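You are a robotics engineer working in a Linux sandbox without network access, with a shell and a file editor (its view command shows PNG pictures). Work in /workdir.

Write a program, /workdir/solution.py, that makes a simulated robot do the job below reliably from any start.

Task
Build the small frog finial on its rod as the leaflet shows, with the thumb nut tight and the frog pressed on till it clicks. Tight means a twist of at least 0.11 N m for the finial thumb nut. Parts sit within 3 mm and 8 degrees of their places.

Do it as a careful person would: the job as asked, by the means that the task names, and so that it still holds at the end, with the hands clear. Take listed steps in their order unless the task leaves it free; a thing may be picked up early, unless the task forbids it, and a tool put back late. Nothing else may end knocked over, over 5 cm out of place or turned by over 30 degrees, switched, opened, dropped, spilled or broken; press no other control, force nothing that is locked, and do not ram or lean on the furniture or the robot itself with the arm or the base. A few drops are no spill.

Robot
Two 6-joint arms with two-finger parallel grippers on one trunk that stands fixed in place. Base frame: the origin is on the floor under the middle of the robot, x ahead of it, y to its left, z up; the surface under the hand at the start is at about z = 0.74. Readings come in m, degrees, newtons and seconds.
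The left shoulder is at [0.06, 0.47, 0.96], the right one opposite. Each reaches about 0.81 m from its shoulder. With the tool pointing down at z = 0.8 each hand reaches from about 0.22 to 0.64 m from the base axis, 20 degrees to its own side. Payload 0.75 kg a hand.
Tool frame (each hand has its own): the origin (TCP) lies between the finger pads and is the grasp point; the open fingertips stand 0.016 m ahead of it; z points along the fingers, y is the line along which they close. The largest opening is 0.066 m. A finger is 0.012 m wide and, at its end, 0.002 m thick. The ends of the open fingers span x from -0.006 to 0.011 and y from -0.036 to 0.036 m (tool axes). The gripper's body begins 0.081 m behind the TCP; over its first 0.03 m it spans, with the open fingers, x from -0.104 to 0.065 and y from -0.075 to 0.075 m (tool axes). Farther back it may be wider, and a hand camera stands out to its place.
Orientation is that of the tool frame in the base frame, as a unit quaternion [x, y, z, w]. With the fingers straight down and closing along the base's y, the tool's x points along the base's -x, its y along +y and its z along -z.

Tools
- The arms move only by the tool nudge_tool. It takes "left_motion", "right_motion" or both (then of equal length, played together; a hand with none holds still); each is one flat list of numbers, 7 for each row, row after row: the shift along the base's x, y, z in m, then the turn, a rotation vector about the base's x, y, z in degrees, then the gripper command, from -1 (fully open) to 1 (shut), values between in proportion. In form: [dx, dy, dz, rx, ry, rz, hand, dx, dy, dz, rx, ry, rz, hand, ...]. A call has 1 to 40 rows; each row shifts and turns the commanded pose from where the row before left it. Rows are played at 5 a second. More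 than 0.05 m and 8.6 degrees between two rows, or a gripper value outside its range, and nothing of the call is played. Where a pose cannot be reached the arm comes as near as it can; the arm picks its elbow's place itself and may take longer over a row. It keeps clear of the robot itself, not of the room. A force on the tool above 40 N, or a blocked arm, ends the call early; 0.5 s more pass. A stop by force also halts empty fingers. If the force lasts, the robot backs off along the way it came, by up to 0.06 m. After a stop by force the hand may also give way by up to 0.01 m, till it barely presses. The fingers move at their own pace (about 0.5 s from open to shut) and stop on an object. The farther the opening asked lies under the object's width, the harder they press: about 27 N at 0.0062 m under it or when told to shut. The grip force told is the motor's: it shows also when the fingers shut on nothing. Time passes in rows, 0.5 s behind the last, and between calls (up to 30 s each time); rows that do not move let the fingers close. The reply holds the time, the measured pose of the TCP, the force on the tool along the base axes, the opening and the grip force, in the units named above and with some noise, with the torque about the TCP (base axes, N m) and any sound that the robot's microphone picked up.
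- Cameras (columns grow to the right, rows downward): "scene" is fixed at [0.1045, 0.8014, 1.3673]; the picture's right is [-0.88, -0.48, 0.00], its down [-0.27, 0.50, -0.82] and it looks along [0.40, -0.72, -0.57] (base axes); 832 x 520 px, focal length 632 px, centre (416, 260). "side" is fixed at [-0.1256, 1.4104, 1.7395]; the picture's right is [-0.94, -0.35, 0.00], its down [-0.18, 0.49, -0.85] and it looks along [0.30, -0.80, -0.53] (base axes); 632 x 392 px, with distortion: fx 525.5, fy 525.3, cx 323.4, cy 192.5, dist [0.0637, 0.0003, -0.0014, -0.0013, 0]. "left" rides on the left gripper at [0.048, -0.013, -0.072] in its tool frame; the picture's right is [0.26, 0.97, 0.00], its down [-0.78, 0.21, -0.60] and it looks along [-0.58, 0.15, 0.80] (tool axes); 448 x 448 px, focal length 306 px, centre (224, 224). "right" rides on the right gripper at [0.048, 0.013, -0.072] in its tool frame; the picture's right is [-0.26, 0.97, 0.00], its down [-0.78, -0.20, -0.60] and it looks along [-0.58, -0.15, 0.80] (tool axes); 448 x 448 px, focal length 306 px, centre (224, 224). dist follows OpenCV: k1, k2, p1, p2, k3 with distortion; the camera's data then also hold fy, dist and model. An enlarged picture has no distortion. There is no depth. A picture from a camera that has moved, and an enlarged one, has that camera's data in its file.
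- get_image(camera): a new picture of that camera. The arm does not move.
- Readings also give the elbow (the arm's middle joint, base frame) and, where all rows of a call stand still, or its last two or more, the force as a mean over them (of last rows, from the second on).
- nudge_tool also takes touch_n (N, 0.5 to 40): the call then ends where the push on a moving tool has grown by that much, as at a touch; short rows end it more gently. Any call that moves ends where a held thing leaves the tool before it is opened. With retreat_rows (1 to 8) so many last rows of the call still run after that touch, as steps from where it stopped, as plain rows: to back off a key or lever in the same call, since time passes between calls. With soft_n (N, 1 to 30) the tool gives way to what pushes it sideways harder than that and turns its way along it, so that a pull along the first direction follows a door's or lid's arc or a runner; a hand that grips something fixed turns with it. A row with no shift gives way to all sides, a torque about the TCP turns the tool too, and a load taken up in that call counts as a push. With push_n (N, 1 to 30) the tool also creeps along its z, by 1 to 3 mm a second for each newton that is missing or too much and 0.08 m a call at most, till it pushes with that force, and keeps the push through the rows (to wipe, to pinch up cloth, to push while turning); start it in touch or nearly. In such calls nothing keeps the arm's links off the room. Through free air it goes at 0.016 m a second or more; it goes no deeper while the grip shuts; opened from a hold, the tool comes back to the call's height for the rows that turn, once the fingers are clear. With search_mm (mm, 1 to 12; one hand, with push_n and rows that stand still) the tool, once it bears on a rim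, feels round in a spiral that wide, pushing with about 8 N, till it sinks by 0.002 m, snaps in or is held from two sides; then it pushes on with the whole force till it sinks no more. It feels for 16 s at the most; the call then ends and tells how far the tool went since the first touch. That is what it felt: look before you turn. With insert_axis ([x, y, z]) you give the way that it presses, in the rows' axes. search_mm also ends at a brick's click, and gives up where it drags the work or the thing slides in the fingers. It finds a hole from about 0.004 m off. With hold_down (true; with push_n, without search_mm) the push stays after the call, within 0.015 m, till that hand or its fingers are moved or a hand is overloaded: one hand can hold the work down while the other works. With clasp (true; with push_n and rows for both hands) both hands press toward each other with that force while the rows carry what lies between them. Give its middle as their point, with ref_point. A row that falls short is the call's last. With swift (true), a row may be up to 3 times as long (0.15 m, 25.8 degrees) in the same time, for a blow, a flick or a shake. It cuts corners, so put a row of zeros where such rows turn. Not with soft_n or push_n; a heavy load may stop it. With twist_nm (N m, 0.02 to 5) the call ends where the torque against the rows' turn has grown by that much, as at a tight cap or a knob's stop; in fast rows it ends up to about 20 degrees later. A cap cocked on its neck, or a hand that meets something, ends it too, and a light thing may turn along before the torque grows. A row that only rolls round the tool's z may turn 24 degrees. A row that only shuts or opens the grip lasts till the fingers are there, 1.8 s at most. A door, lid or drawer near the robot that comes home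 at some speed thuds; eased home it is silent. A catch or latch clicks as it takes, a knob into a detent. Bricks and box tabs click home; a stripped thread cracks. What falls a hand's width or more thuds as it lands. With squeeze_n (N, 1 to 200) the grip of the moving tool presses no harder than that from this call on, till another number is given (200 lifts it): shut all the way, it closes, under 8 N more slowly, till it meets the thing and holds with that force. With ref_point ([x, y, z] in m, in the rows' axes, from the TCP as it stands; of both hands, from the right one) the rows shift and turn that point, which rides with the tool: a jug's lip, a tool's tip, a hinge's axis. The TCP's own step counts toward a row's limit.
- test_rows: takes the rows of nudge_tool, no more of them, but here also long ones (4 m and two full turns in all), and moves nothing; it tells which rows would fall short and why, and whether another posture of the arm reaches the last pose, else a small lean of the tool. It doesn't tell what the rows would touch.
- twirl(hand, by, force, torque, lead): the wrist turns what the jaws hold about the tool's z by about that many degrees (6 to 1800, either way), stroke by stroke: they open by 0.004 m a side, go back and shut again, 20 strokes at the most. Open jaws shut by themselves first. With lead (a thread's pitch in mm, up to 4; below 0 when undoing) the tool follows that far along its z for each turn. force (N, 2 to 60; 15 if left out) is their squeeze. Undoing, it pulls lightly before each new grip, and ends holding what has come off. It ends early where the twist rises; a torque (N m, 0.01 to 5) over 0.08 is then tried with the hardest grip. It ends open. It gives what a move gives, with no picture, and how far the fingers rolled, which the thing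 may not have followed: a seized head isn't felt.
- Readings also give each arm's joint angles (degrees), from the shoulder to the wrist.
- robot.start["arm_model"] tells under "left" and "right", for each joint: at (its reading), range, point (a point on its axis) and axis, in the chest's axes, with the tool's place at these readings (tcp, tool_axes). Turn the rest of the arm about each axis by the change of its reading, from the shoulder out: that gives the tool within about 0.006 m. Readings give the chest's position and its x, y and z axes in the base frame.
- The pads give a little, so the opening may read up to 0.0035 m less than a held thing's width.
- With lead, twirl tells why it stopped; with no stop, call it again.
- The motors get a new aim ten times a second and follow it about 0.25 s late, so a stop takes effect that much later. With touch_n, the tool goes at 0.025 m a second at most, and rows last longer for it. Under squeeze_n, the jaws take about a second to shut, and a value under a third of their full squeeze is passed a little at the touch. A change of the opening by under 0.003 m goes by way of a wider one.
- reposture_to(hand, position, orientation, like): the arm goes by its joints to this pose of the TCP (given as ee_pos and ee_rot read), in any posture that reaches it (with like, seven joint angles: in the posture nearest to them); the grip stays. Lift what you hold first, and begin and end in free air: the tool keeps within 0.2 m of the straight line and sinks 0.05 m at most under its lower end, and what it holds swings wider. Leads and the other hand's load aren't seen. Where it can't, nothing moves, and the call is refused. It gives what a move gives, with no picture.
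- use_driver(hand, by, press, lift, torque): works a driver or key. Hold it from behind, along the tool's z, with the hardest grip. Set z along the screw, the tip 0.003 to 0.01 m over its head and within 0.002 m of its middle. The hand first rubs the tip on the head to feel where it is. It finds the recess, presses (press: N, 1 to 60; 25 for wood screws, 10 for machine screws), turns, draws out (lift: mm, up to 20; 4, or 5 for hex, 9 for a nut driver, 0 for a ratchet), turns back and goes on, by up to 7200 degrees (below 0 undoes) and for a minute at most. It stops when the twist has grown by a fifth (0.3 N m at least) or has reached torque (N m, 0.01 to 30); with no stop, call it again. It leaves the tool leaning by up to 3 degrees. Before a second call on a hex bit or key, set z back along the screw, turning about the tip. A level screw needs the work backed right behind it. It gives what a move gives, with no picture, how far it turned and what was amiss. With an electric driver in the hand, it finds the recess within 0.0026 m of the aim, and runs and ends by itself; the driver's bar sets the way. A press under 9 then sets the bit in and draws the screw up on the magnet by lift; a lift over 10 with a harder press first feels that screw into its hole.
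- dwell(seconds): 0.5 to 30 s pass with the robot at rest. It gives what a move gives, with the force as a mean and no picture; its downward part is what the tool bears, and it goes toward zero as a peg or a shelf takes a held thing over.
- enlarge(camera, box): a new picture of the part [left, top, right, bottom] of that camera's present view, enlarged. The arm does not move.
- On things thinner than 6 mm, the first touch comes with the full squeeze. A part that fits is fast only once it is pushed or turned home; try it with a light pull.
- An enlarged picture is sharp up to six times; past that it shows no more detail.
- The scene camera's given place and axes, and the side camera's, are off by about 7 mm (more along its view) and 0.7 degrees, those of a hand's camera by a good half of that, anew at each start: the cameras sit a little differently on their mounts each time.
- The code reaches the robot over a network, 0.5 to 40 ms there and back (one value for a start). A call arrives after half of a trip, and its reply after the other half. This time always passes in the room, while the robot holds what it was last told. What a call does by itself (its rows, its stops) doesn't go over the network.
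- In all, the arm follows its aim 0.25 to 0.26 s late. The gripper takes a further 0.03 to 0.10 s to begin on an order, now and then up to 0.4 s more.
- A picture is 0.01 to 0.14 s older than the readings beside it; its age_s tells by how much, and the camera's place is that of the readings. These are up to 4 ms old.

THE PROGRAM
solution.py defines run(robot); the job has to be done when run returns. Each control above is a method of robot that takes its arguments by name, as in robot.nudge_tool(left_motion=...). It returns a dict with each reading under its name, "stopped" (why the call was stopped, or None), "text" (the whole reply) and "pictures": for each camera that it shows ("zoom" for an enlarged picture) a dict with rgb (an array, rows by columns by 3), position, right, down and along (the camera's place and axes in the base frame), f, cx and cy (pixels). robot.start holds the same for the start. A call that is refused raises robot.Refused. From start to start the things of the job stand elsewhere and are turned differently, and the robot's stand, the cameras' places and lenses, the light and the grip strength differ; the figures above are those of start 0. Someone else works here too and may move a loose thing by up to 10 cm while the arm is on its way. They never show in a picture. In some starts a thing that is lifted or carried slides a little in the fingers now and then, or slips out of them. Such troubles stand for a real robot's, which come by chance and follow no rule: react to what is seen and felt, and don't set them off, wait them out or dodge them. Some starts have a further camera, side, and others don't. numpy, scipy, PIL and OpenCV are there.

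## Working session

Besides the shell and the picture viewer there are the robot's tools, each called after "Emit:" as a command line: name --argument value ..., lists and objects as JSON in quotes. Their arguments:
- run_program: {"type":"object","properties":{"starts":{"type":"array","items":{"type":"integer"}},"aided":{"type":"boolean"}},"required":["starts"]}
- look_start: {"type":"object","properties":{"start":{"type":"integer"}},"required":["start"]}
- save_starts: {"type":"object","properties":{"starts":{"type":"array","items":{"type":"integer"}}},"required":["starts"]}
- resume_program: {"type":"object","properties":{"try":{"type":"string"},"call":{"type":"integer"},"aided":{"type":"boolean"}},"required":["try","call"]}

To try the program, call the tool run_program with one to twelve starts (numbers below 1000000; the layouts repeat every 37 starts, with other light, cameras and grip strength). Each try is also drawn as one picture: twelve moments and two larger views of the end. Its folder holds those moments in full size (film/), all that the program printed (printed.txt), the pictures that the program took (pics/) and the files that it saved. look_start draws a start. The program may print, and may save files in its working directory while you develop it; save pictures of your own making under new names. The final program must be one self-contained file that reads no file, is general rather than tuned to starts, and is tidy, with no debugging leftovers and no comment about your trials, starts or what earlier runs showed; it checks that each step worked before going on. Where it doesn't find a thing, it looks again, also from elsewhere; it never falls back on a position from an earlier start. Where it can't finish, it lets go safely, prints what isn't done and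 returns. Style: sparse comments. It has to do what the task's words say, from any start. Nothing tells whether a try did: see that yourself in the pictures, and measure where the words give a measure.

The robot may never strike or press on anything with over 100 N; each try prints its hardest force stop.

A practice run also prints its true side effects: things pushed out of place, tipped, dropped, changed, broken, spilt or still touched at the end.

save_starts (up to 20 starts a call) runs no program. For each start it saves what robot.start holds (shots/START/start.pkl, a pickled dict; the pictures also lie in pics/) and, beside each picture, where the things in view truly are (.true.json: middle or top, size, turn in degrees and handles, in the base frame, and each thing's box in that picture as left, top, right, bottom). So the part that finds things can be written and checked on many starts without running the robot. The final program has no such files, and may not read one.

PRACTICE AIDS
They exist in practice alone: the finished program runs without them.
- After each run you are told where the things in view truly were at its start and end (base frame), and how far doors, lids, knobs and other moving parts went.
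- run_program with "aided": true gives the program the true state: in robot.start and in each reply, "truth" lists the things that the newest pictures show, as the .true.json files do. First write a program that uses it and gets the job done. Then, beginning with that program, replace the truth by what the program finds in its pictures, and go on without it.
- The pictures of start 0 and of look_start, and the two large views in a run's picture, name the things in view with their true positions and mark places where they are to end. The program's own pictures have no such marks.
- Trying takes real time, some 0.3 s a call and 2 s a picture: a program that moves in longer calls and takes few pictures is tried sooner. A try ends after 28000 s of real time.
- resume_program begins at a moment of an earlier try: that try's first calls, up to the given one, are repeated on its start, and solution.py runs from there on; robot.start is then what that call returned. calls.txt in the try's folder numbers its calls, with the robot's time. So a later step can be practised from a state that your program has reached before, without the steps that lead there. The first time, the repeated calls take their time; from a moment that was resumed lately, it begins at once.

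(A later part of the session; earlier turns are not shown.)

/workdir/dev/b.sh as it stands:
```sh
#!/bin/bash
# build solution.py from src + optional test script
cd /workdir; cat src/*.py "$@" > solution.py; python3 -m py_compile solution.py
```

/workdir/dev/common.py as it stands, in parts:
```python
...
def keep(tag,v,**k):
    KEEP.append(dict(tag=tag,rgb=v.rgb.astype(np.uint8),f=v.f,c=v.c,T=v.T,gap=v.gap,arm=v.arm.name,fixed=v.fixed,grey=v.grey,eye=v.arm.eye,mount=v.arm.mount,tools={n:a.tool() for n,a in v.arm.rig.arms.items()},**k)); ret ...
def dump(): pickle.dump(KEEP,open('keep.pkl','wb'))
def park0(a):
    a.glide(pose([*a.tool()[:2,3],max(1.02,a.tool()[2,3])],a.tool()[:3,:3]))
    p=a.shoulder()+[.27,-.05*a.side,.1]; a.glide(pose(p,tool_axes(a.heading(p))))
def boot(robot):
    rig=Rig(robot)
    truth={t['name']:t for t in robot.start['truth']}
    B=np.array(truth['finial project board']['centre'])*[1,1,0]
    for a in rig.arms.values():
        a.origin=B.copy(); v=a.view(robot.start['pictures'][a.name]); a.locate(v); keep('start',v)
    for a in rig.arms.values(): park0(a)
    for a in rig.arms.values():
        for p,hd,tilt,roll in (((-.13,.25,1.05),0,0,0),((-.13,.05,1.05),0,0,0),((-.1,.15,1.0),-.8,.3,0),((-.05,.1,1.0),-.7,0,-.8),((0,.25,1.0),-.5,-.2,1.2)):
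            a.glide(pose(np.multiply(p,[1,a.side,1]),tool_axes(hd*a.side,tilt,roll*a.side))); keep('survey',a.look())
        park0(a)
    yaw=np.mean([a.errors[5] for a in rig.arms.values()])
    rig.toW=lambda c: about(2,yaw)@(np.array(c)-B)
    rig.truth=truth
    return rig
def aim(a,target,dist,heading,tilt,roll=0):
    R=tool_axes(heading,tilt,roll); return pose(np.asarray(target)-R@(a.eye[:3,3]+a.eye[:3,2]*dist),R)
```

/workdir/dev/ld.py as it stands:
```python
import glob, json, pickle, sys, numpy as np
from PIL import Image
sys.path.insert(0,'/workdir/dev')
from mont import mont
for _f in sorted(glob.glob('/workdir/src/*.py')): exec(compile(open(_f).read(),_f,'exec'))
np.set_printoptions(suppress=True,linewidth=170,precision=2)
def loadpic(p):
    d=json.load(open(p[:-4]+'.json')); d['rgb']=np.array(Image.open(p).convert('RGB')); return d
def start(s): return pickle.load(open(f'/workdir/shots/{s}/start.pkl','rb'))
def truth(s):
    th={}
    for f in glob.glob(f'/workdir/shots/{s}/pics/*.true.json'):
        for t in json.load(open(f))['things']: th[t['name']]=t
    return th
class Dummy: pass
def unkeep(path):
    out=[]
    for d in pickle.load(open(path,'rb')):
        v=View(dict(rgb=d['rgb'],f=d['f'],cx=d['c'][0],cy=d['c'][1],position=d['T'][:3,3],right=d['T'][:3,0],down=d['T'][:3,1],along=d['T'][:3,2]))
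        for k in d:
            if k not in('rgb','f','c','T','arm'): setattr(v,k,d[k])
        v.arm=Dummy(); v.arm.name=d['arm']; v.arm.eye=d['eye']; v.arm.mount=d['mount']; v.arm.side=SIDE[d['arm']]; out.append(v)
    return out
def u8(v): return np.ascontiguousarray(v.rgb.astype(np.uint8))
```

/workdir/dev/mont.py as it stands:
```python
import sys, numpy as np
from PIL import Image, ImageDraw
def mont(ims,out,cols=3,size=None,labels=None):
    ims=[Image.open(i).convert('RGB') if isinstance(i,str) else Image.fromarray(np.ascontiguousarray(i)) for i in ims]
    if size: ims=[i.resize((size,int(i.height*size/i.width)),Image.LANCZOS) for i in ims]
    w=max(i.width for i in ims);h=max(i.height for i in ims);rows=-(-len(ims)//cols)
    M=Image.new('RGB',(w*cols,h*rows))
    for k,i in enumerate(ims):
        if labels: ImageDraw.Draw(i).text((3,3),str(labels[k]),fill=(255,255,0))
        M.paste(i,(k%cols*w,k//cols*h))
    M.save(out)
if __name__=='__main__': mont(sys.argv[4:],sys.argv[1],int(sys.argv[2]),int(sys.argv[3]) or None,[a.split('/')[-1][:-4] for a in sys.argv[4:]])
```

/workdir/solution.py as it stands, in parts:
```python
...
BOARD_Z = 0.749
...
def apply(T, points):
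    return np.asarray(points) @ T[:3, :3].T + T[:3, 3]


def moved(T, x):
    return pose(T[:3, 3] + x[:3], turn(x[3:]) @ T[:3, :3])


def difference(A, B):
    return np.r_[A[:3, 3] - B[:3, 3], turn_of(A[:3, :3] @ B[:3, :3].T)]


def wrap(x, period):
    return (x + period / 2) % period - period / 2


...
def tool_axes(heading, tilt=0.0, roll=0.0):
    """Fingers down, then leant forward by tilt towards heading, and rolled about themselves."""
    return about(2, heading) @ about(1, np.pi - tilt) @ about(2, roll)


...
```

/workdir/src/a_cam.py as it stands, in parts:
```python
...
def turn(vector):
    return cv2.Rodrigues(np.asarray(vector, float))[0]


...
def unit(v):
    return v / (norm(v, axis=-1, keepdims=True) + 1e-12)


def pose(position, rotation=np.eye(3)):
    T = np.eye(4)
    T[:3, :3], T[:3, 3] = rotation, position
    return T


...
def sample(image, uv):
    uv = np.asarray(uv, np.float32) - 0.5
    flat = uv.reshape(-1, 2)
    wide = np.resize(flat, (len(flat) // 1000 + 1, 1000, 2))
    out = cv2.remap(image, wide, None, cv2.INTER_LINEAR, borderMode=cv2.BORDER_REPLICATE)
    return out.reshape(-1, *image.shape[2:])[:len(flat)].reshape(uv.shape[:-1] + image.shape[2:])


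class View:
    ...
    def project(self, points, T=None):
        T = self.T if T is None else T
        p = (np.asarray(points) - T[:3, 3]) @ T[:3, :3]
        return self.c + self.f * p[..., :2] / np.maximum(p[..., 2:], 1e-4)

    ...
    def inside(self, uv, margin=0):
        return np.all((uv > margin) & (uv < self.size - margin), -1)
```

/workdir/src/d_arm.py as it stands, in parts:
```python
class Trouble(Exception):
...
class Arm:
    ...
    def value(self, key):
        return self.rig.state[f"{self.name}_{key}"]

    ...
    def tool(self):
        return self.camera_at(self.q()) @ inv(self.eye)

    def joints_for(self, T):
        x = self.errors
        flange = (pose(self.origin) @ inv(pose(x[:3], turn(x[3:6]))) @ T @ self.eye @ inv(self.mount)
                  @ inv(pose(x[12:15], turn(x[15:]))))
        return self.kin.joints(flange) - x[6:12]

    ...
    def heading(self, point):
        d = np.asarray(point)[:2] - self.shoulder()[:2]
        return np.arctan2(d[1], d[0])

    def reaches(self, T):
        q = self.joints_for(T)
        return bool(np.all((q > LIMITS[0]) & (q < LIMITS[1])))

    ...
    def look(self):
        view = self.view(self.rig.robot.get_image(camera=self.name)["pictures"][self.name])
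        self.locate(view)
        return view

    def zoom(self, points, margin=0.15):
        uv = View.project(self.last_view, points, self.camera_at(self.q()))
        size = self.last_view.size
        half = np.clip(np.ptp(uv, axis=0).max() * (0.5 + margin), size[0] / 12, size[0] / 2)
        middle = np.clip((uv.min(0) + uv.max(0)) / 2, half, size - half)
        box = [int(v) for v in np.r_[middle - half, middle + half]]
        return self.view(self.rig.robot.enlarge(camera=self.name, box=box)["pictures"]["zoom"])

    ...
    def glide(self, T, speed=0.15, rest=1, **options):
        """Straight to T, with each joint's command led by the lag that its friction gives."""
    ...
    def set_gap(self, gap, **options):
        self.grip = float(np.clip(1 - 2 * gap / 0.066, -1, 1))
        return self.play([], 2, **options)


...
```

View /workdir/tmp/a.png

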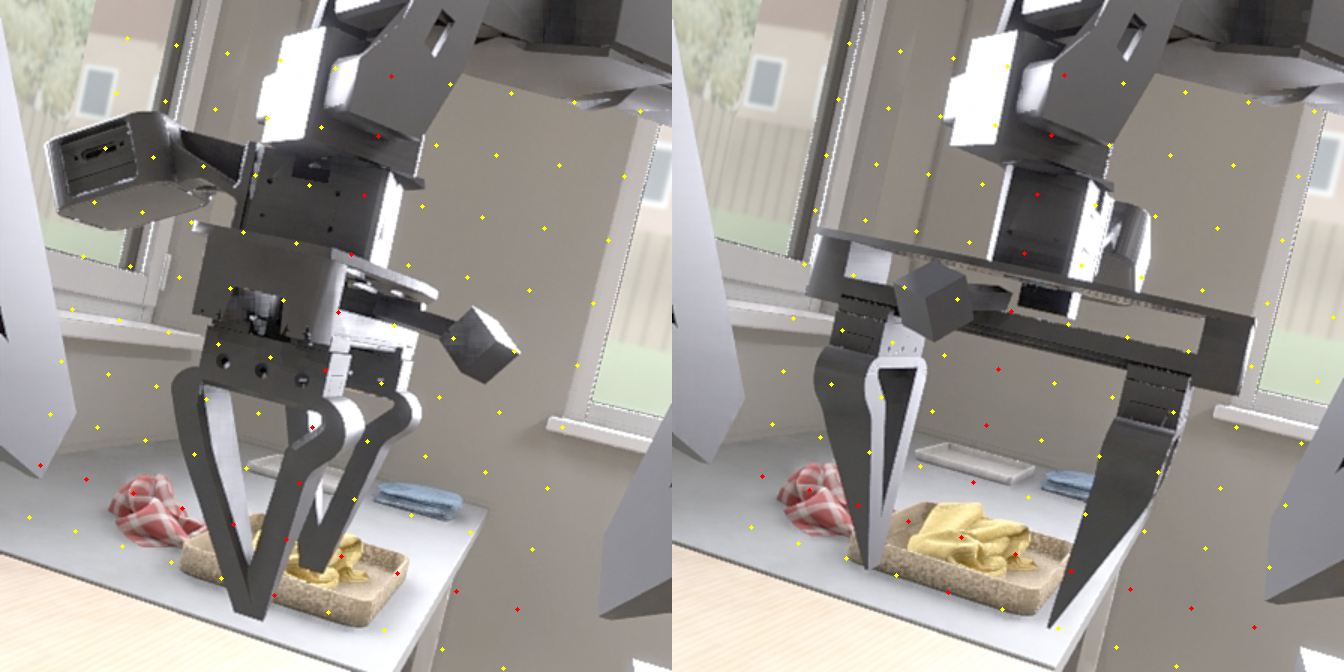

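View /workdir/tmp/b.png

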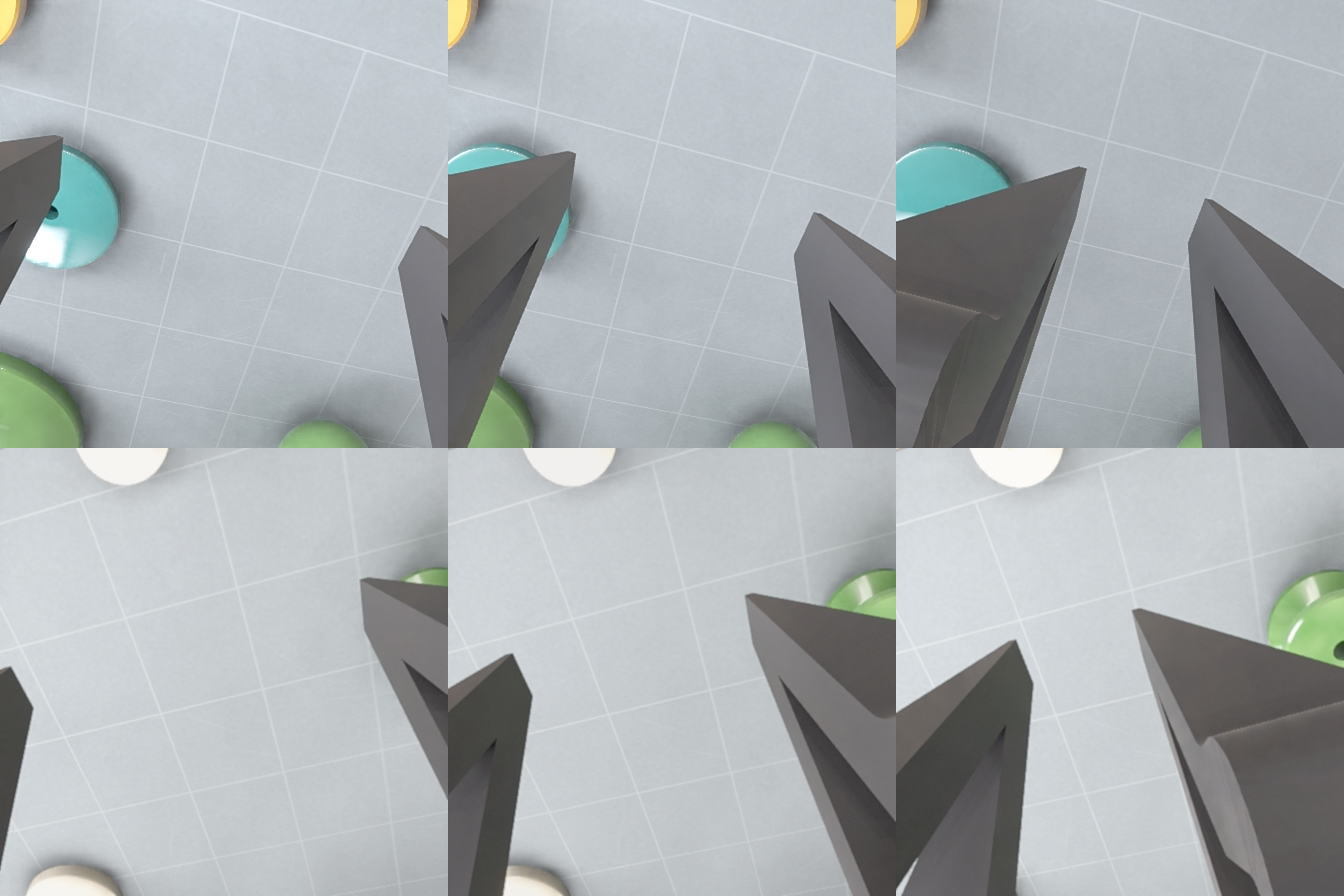

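```bash
cd /workdir; cat > tmp/fing.py <<'E'
exec(open('dev/ld.py').read())
V=[v for v in unkeep('runs/007_start15/keep.pkl') if v.tag in('gapz',)]
def segs(g,gap):
    xa,sa,sb,th,so,dy,sin,sao=g; out=[]
    for s in (1,-1):
        y=gap/2+dy
        A=np.array([xa,s*y,.016]);B=np.array([-xa,s*y,.016]);O=A+[0,s*th,0]
        out+=[(A,B),(B,B+.035*np.array([-sb,s*sin,-1])),(O,O+.035*np.array([sao,s*so,-1])),(A,O)]
    return out
def pts(g,gap):
    P=[];Q=[]
    for k,(a,b) in enumerate(segs(g,gap)):
        n=(8,25,25,2)[k%4]; t=np.linspace(.15 if n<10 else .04,.85 if n<10 else 1,n)[:,None]
        if n==2: t=np.array([[.4],[.6]])
        P.append(a+t*(b-a));Q.append(a+(t+.01)*(b-a))
    return np.vstack(P),np.vstack(Q)
def cam(v,x):
    k=0 if v.arm.name=='left' else 3
    T=pose(np.zeros(3),turn(v.err[15:]))@v.arm.mount; T[:3,3]=v.arm.mount[:3,3]+x[k:k+3]; return T
x=np.r_[V[0].err[12:15],V[3].err[12:15],.006,.4,.4,.002,.3,0,0,.4]
for W in (25,15,8,4,3,3):
    obs=[]
    for v in V:
        P,Q=pts(x[6:],v.gap); u=v.project(P,cam(v,x)); n=unit(v.project(Q,cam(v,x))-u)@[[0,1],[-1,0]]
        s=np.arange(-W,W+.01,.25); pr=sample(cv2.GaussianBlur(v.rgb.mean(2),(0,0),.7),u[:,None]+s[:,None]*n[:,None]); gr=np.abs(np.gradient(pr,axis=1))*4
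        ok=v.inside(u,W+1)&(gr.max(1)>12); obs.append((ok,u+s[gr.argmax(1),None]*n,n))
    def res(x): return np.concatenate([((v.project(pts(x[6:],v.gap)[0],cam(v,x))-e)*n).sum(1)[ok] for v,(ok,e,n) in zip(V,obs)]+[[(x[11])*1e3,(x[13]-x[7])]])
    r=least_squares(res,x,loss='cauchy',f_scale=W/6,x_scale=np.r_[[.001]*7,.1,.1,.001,.1,.001,.1,.1]); x=r.x
    print(W,np.median(np.abs(r.fun)),(x*1e3).round(2))
ims=[]
for v in V:
    im=(255*(v.rgb/255)**.6).astype(np.uint8)
    for u in v.project(pts(x[6:],v.gap)[0],cam(v,x)): cv2.circle(im,tuple(u.astype(int)),1,(255,0,0),-1)
    ims.append(im); print(v.gap,v.err[12:15]*1e3)
mont(ims,'tmp/b.png',3,350)
E
python3 tmp/fing.py
```

```text
25 0.5691216035984272 [ -0.77  -0.56  -0.89  -1.79   3.79  -3.11   4.6  211.22 420.11   1.11 593.68  -0.04 114.83 211.22]
15 0.4208869932751649 [ -0.46  -0.53  -0.61  -1.39   3.83  -3.17   5.02 181.94 361.93   1.8  438.51  -0.17 102.08 181.94]
8 0.39173200239598926 [ -0.5   -0.51  -0.52  -1.45   3.82  -3.08   5.   185.36 362.39   1.7  466.03  -0.2  101.33 185.36]
4 0.3105470614231101 [ -0.46  -0.52  -0.57  -1.43   3.82  -3.11   4.96 186.17 359.41   1.78 465.32  -0.2   99.69 186.17]
3 0.28399650460917836 [ -0.5   -0.52  -0.49  -1.48   3.82  -3.03   4.95 185.71 363.21   1.8  466.99  -0.23 101.27 185.71]
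3 0.2839364280182297 [ -0.46  -0.52  -0.55  -1.45   3.82  -3.07   4.96 186.15 360.72   1.78 465.87  -0.2   99.88 186.15]
0.0661 [ 2.52 -0.8  -2.41]
0.0438 [ 2.63 -0.9  -2.29]
0.0222 [ 2.59 -0.87 -2.27]
0.0659 [ 1.94  3.63 -4.4 ]
0.0442 [ 1.93  3.62 -4.13]
0.0221 [ 1.92  3.65 -4.03]
```

View /workdir/tmp/b.png

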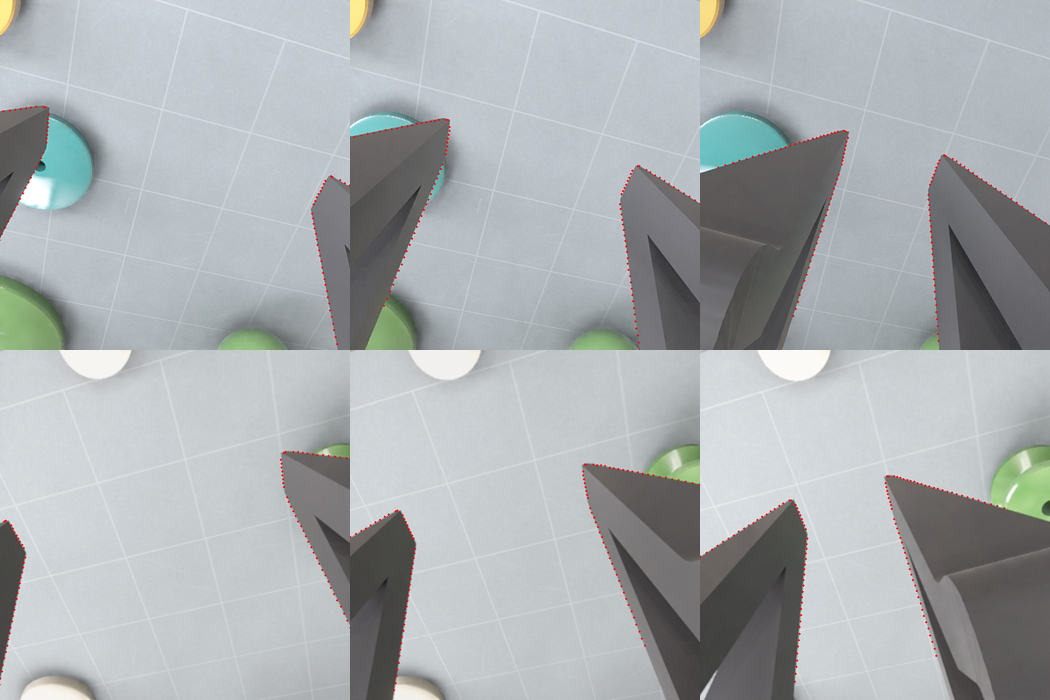

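```bash
cd /workdir
cat > src/e_fingers.py <<'E'


TIP = np.array([0.0032, 0.0, 0.0146])


def finger_corners(gap, side, back):
    """Section of a finger, so far behind its tip: inner near, inner far, outer far, outer near corner."""
    near, far = 0.005 + 0.186 * back, -0.005 - 0.361 * back
    inner, outer = gap / 2 - 0.0002 + 0.1 * back, gap / 2 + 0.0016 + 0.466 * back
    return TIP + [[x, side * y, -back] for x, y in ((near, inner), (far, inner), (far, outer), (near, outer))]


def calibrate_fingers(arm, views):
    """Place the hand's camera against its open fingers, which stay dark while the ground behind them changes."""
    view = views[0]
    image = cv2.GaussianBlur(np.mean([v.rgb.mean(2) for v in views], 0), (0, 0), 0.6)
    starts, ends, middles = [], [], []
    for side in (1, -1):
        tip, back = finger_corners(view.gap, side, 0), finger_corners(view.gap, side, 0.03)
        for a, b, n in ((tip[0], tip[1], 12), (tip[1], back[1], 24), (tip[3], back[3], 24)):
            t = np.linspace(0.1, 0.9, n)[:, None]
            starts += [a + t * (b - a)]
            ends += [a + (t + 0.01) * (b - a)]
            middles += [np.tile((tip.mean(0) + back.mean(0)) / 2, (n, 1))]
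    starts, ends, middles = map(np.vstack, (starts, ends, middles))
    first = pose(arm.mount[:3, 3], turn(arm.errors[15:]) @ arm.mount[:3, :3])
    uv = view.project(starts, first)
    normal = unit(view.project(ends, first) - uv) @ [[0, 1], [-1, 0]]
    normal *= np.sign(((uv - view.project(middles, first)) * normal).sum(1))[:, None]
    shifts = np.mgrid[-11:12, -11:12, -11:12].reshape(3, -1).T * 0.001
    uv = view.project(starts[::3] - shifts[:, None], first)
    contrast = np.log(sample(image, uv + 3 * normal[::3]) + 8) - np.log(sample(image, uv - 3 * normal[::3]) + 8)
    x = np.r_[shifts[np.minimum(contrast, 0.7).mean(1).argmax()], 0, 0, 0]
    for reach in (5, 3, 2):
        uv, steps = view.project(starts, moved(first, x)), np.arange(-reach, reach + 0.01, 0.1)
        at = uv[:, None] + steps[:, None] * normal[:, None]
        slope = sample(image, at + 0.7 * normal[:, None]) - sample(image, at - 0.7 * normal[:, None])
        edge = uv + steps[slope.argmax(1), None] * normal
        fit = least_squares(lambda x: np.r_[((view.project(starts, moved(first, x)) - edge) * normal).sum(1), x[3:] / 0.005],
                            x, loss="soft_l1", f_scale=0.3, x_scale=[0.001] * 3 + [0.01] * 3)
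        x = fit.x
    if np.percentile(np.abs(fit.fun), 80) > 0.8:
        raise Trouble(f"the {arm.name} hand's fingers were not made out in its pictures")
    arm.eye = moved(first, x)
    return x, np.percentile(np.abs(fit.fun), 80)
E
python3 - <<'E'
s=open('/workdir/dev/common.py').read()
s=s.replace("    for a in rig.arms.values():\n        for p,hd","    for a in rig.arms.values():\n        vs=[]\n        for p,hd").replace("keep('survey',a.look())\n","vs.append(keep('survey',a.look()))\n        print('fingers',calibrate_fingers(a,vs),a.errors[12:])\n")
s+='''
def settle(a,T,n=4,tol=.0008):
    for i in range(n):
        a.glide(T); e=difference(a.tool(),T)
        if norm(e[:2])<tol and abs(e[2])<2*tol: break
    return e*1e3
def up(T,dz): return moved(T,np.r_[0,0,dz,0,0,0])
def grasp_pose(a,xy,tipz,tilt,roll=0):
    R=tool_axes(a.heading(xy),tilt,roll); return pose(np.r_[xy[:2],BOARD_Z+tipz]-R@TIP,R)
TIPZ={'plinth disc':.002,'waisted spool':.02,'bead ring':.0015,'flared cup':.004,'finial ball':.019,'neck collar':.002,'lily pad':.0015,'finial thumb nut':.002,'little frog':.003}
'''
open('/workdir/dev/common.py','w').write(s)
E
cat > tmp/t3.py <<'E'
def run(robot):
  rig=boot(robot); L,R=rig.arms['left'],rig.arms['right']
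  try:
    for n,tz in TIPZ.items():
        a=L if rig.truth[n]['centre'][1]>0 else R; o=R if a is L else L
        c=rig.toW(rig.truth[n]['centre'])
        roll=0
        if 'frog' in n: roll=-wrap(np.radians(rig.truth[n]['yaw'])-a.heading(c),np.pi); print('roll',roll)
        tilt=next(t for t in np.arange(0,.8,.05) if a.reaches(up(grasp_pose(a,c,tz,t,roll),.1)))
        G=grasp_pose(a,c,tz,tilt,roll); a.glide(pose([*G[:2,3],.98],G[:3,:3])); a.glide(up(G,.06)); keep('pre',a.look(),name=n,at=c)
        settle(a,up(G,.025)); a.glide(G,speed=.03); e=settle(a,G,2); keep('down',a.look(),name=n,at=c)
        r=a.set_gap(0); T0=a.tool(); print(n,'tilt',tilt,e,'gap',a.value('finger_gap'),a.value('grasp_force'),difference(T0,G)*1e3)
        held=inv(T0)@pose([*c[:2],BOARD_Z])
        a.glide(up(G,.2)); p=np.array([-.12,.05*a.side,.98]); a.glide(pose(p,tool_axes(a.heading(p),max(tilt,.15))))
        keep('held',a.look(),name=n,held=held); keep('heldz',a.zoom(apply(a.tool()@held,[[0,.033,0],[0,-.033,0],[.03,0,.04]])),name=n,held=held)
        p=np.array([-.13,.03*a.side,1.0]); a.glide(pose(p,tool_axes(a.heading(p),max(tilt,.25))))
        P=(a.tool()@held)[:3,3]
        hd=o.heading(P); 
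        T=aim(o,P+[0,0,.03],.22,hd,1.0); o.glide(up(T,.0)); o.look(); keep('side',o.zoom(P+[[0,0,-.015],[0,0,.055]]),name=n,held=held,by=a.name)
        T=aim(o,P+[0,0,.03],.22,hd,1.3); print(o.reaches(T),np.degrees(o.joints_for(T)))
        park0(o)
        a.glide(pose([*G[:2,3],.98],G[:3,:3])); settle(a,up(G,.02),2); a.glide(G,speed=.03); a.set_gap(.066); a.glide(up(G,.1)); park0(a)
  finally: dump()
E
dev/b.sh dev/common.py tmp/t3.py
```

```text
(no output)
```

Emit:
run_program --starts '[10]' --aided true

```text
start 10: the program ran to its end; ended at 553 s after 293 calls; force stops 0; side effects: none; picture: runs/008_start10/film.png
truly, at the start (base frame, m): weighted finial foot middle [0.319, -0.122, 0.841], turned -93.0 degrees; plinth disc middle [0.296, -0.331, 0.755], turned 21.0 degrees; waisted spool middle [0.459, 0.227, 0.764], turned 127.0 degrees; bead ring middle [0.441, -0.154, 0.754], turned 145.0 degrees; flared cup middle [0.575, -0.276, 0.757], turned 172.0 degrees; finial ball middle [0.424, -0.015, 0.774], turned 11.0 degrees; neck collar middle [0.314, -0.228, 0.756], turned 175.0 degrees; lily pad middle [0.313, -0.004, 0.753], turned 30.0 degrees; finial thumb nut middle [0.371, 0.067, 0.754], turned -179.0 degrees; little frog middle [0.54, -0.168, 0.768], turned -166.0 degrees; finial project board middle [0.42, -0.085, 0.744], turned -90.0 degrees; finial leaflet middle [0.715, -0.071, 0.873], turned -91.0 degrees
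truly, at the end (base frame, m): weighted finial foot middle [0.319, -0.122, 0.841], turned -93.0 degrees; plinth disc middle [0.293, -0.329, 0.755], turned 21.0 degrees; waisted spool middle [0.457, 0.228, 0.764], turned 127.0 degrees; bead ring middle [0.442, -0.152, 0.754], turned 146.0 degrees; flared cup middle [0.577, -0.275, 0.757], turned 171.0 degrees; finial ball middle [0.423, -0.016, 0.774], turned 13.0 degrees; neck collar middle [0.313, -0.225, 0.756], turned 175.0 degrees; lily pad middle [0.313, -0.002, 0.753], turned 29.0 degrees; finial thumb nut middle [0.368, 0.069, 0.754], turned 179.0 degrees; little frog middle [0.533, -0.17, 0.768], turned -165.0 degrees
fingers (array([-0.  ,  0.01,  0.01, -0.  ,  0.  ,  0.  ]), np.float64(0.24379760287894237)) [-0.    0.01  0.    0.    0.   -0.  ]
fingers (array([ 0., -0., -0.,  0.,  0., -0.]), np.float64(0.21641263394850768)) [ 0.   -0.   -0.    0.01 -0.01 -0.  ]
plinth disc tilt 0.0 [ 0.92  0.08 -0.12  2.05 -6.76  0.31] gap 0.0564 29.8 [ 1.83  0.88  1.21  1.57 -4.79 -1.35]
False [ -73.86   10.82  129.03  171.     31.77 -175.74]
waisted spool tilt 0.0 [ 0.31 -0.52  0.16  6.07 -1.26 -1.89] gap 0.045 30.0 [ 0.87 -1.07  0.39  2.37 -1.11  0.03]
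False [  68.53  -10.54  158.38 -169.38   44.92  174.02]
bead ring tilt 0.0 [-0.18  0.23 -0.16 -4.69  1.09  4.74] gap 0.0335 30.1 [-0.04  0.32 -0.13 -4.82 -1.21  4.3 ]
False [ -73.88    9.54  128.79  170.25   30.48 -174.94]
flared cup tilt 0.0 [-0.57  0.39 -1.28 -0.01  1.38  3.1 ] gap 0.0421 29.9 [-0.38 -0.1  -1.39 -1.97  1.01  5.11]
False [ -73.8     9.58  129.15  170.58   31.   -175.26]
finial ball tilt 0.05 [ 2.07  0.17 -3.6   3.22 -3.09 -0.7 ] gap 0.0529 29.8 [ 1.87  0.58 -3.42  1.4  -3.92  1.16]
False [ -73.93   11.8   129.44  170.99   33.29 -175.87]
neck collar tilt 0.0 [ 0.57 -0.35  0.26  2.97 -2.64  3.29] gap 0.0329 29.8 [ 1.01  0.89  1.33  4.61 -6.4   9.49]
False [ -74.01    9.37  129.07  170.18   30.52 -174.97]
lily pad tilt 0.0 [ 0.69 -0.31 -0.8   0.39 -3.35  4.79] gap 0.0549 30.1 [ 0.27  0.23 -1.05  0.29 -3.34  3.48]
False [ -73.88    9.2   128.68  170.21   29.97 -174.92]
finial thumb nut tilt 0.0 [-0.13  0.19 -1.21 -0.31  1.54 41.02] gap 0.0255 29.9 [ 1.06 -0.8  -1.26 -4.83 -2.76 32.07]
False [  69.43  -12.73  156.47 -168.62   40.96  172.75]
roll 0.31325185096130825
little frog tilt 0.0 [ 2.34  1.89  2.09  3.23 -8.67 -5.92] gap 0.0375 29.9 [ 2.75  1.69  2.49  3.23 -8.69 -5.88]
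False [ -74.28   10.29  128.66  170.16   31.27 -174.92]
```

```bash
cd /workdir; cat > tmp/v.py <<'E'
exec(open('dev/ld.py').read())
V=unkeep('runs/008_start10/keep.pkl')
mont([u8(v)[::-1,::-1] for v in V if v.tag=='side'],'tmp/a.png',3,448)
mont([u8(v) for v in V if v.tag=='held'],'tmp/b.png',3,400)
E
python3 tmp/v.py
```

```text
(no output)
```

View /workdir/tmp/a.png

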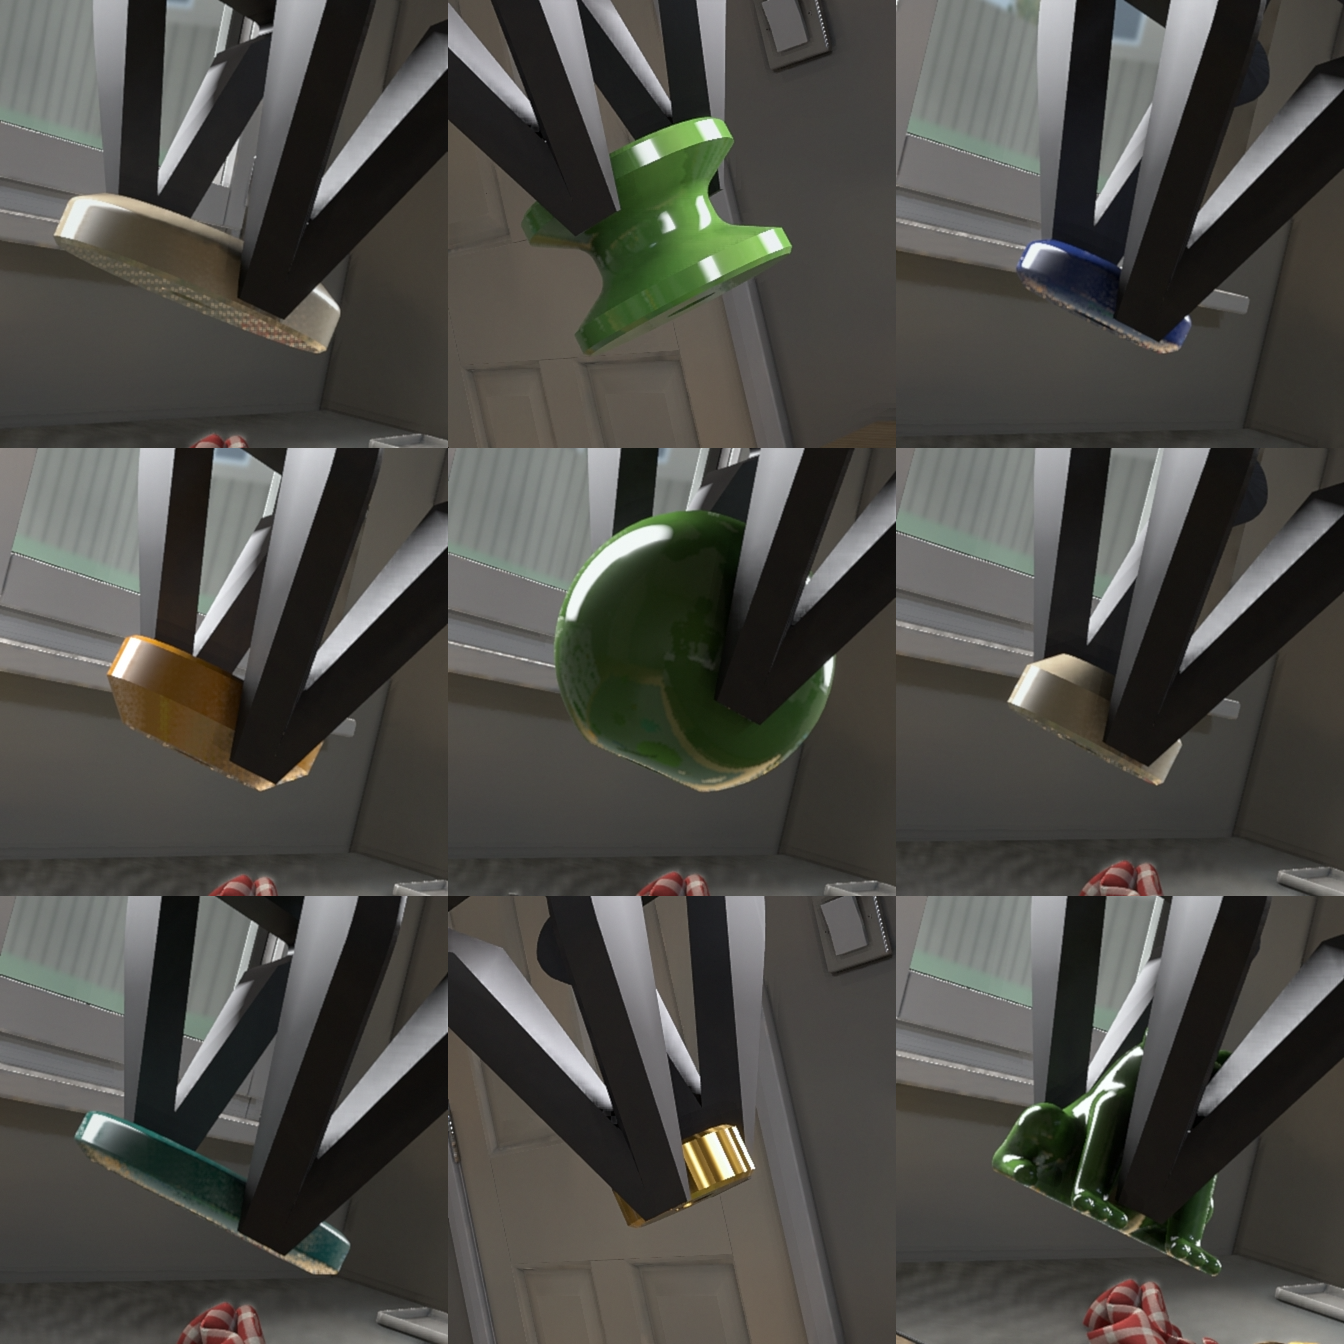

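View /workdir/tmp/b.png

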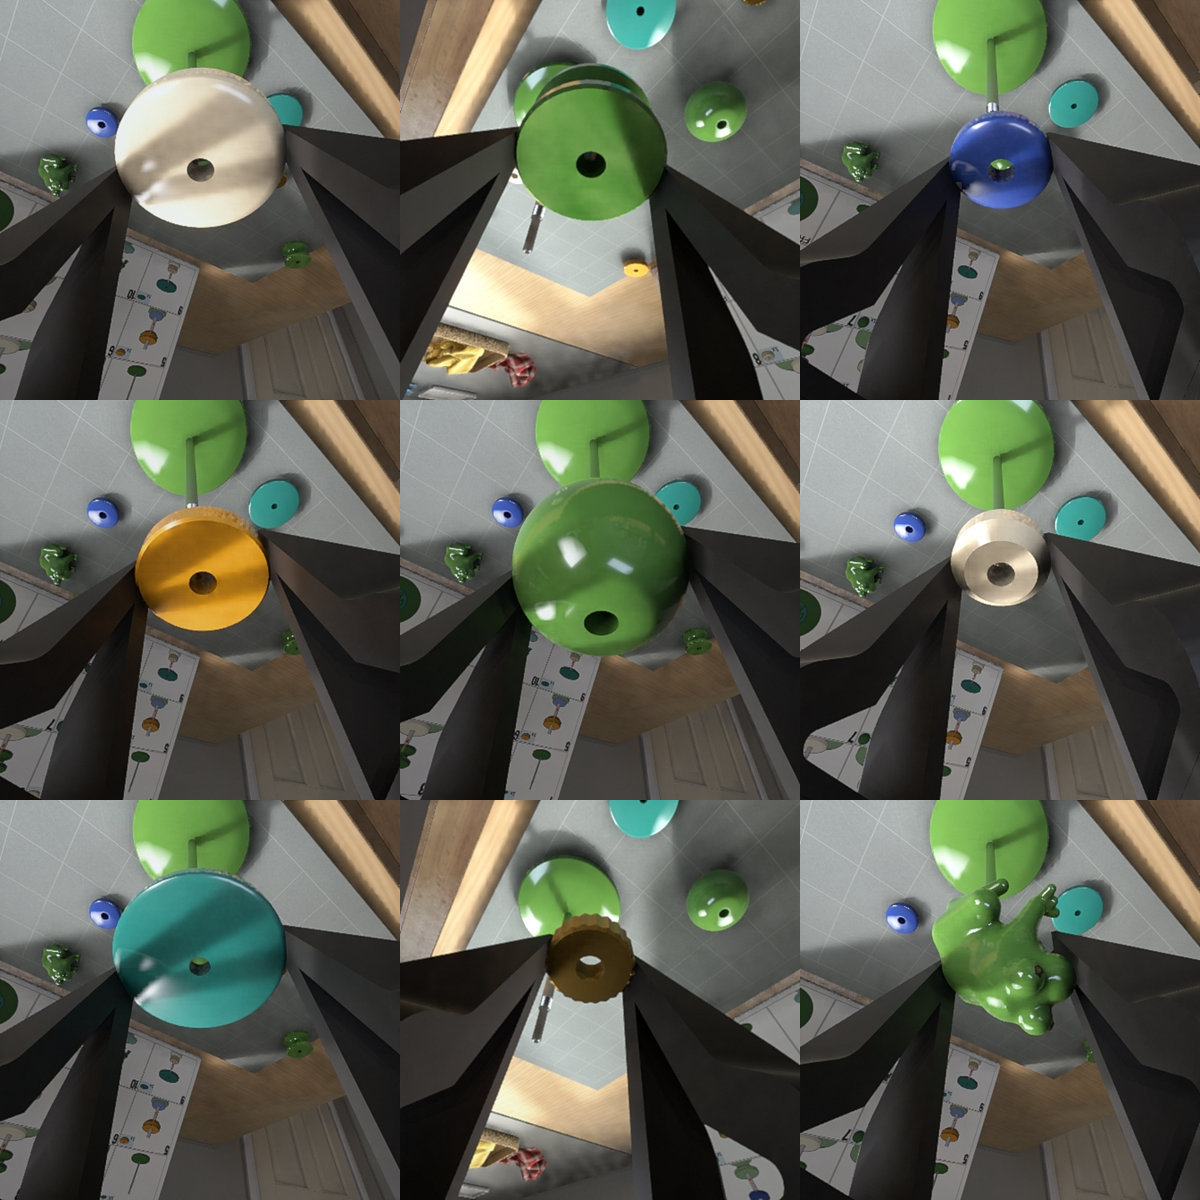

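```bash
cd /workdir
cat > src/f_parts.py <<'E'


ANGLES = np.linspace(0, 2 * np.pi, 72, endpoint=False)


def ring(radius, z):
    return np.c_[radius * np.cos(ANGLES), radius * np.sin(ANGLES), np.full(len(ANGLES), z)]


def within(polygon, uv):
    """How far the points lie inside a convex polygon (below zero: outside)."""
    edge = unit(np.roll(polygon, -1, 0) - polygon)
    depth = edge[:, 0] * (uv[:, None, 1] - polygon[:, 1]) - edge[:, 1] * (uv[:, None, 0] - polygon[:, 0])
    return depth.min(1)


def hull(uv):
    return cv2.convexHull(uv.astype(np.float32), returnPoints=False)[:, 0]


def finger_polygons(view):
    if not hasattr(view, "fingers"):
        view.fingers = []
        for side in (1, -1):
            uv = view.project(np.vstack([finger_corners(view.gap, side, b) for b in (0, 0.06)]), view.arm.eye)
            view.fingers.append(uv[hull(uv)])
    return view.fingers


def in_sight(view, uv, margin=2.0):
    seen = view.inside(uv, margin + 1)
    for polygon in finger_polygons(view):
        seen &= within(polygon, uv) < -margin * view.f / 306
    return seen


class Turned:
    """A turned part: convex pieces, each a list of (radius, height) in mm, with a bore of that radius."""

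    def __init__(self, name, colour, bore, *pieces):
        self.name, self.colour, self.bore = name, colour, bore / 1000
        pieces = [np.array(piece) / 1000 for piece in pieces]
        self.radius, self.height = np.vstack(pieces).max(0)
        self.pieces = [np.vstack([ring(*rz) for rz in piece]) for piece in pieces]
        self.cloud = np.vstack(self.pieces)

    def outline(self, T, view, count=100):
        """Points on the silhouette, in the part's frame, and their outward normals in the picture."""
        polygons, found = [], []
        for piece in self.pieces:
            uv = view.project(apply(T, piece))
            corners = hull(uv)
            polygons.append(uv[corners])
            corners = np.r_[corners, corners[0]]
            way = np.r_[0, np.cumsum(norm(np.diff(uv[corners], axis=0), axis=1))]
            at = (np.arange(count) + 0.5) / count * way[-1]
            points = np.array([np.interp(at, way, piece[corners, k]) for k in range(3)]).T
            uv = view.project(apply(T, points))
            found.append((points, unit(np.roll(uv, -1, 0) - np.roll(uv, 1, 0)) @ [[0, -1], [1, 0]], uv))
        for k, (points, normals, uv) in enumerate(found):
            free = np.all([within(p, uv) < 0 for j, p in enumerate(polygons) if j != k] + [np.ones(count, bool)], 0)
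            found[k] = points[free], normals[free]
        return tuple(np.vstack(column) for column in zip(*found))

    def rim(self, T, view):
        """The same for the bore's upper rim."""
        points = ring(self.bore, self.height)[::2]
        uv = view.project(apply(T, points))
        normals = unit(np.roll(uv, -1, 0) - np.roll(uv, 1, 0)) @ [[0, -1], [1, 0]]
        normals *= np.sign(((uv.mean(0) - uv) * normals).sum(1))[:, None]
        facing = unit(view.T[:3, 3] - apply(T, [0, 0, self.height])) @ T[:3, 2]
        keep = len(points) if self.bore and facing > 0.3 else 0
        return points[:keep], normals[:keep]
E
cat > tmp/prof.py <<'E'
exec(open('dev/ld.py').read())
V=unkeep('runs/008_start10/keep.pkl')
ims=[]
for v in V:
    if v.tag!='side' or 'frog' in v.name: continue
    T=v.tools[v.by]@v.held; c=T[:3,3]; ax=T[:3,2]; d=unit(c-v.T[:3,3]); e=unit(np.cross(d,ax)); 
    print(v.name,np.degrees(np.arcsin(d@ax)),norm(c-v.T[:3,3]))
    H={'finial ball':56,'waisted spool':38}.get(v.name,24)
    xs=np.arange(-34,34,.1); zs=np.arange(H,-8,-.1); P=c+(xs[None,:,None]*e+zs[:,None,None]*ax)/1000
    im=(255*(sample(v.rgb,v.project(P))/255)**.6).astype(np.uint8).copy()
    for x in range(-30,31,5):
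        for z in range(-5,H,5): cv2.circle(im,(int((x+34)*10),int((H-z)*10)),1,(255,0,0) if x==0 or z==0 else (0,255,255),-1)
    ims.append(im)
a=np.vstack([ims[i] for i in (0,2,3,5,6)]); b=np.vstack([ims[i] for i in (1,4,7)]); mont([a,b],'tmp/a.png',2)
E
python3 tmp/prof.py
```

```text
plinth disc 2.765680132070754 0.2477398161766811
waisted spool 2.615441313388229 0.2207110325595244
bead ring 2.914732962620031 0.22964704218000964
flared cup 1.232987090302749 0.23283128140819898
finial ball 1.0654387756414774 0.2385668191951403
neck collar 1.290228502446363 0.23446537568758322
lily pad 0.7884220022789802 0.23565649782028247
finial thumb nut 2.3195660126993367 0.22200709905697136
```

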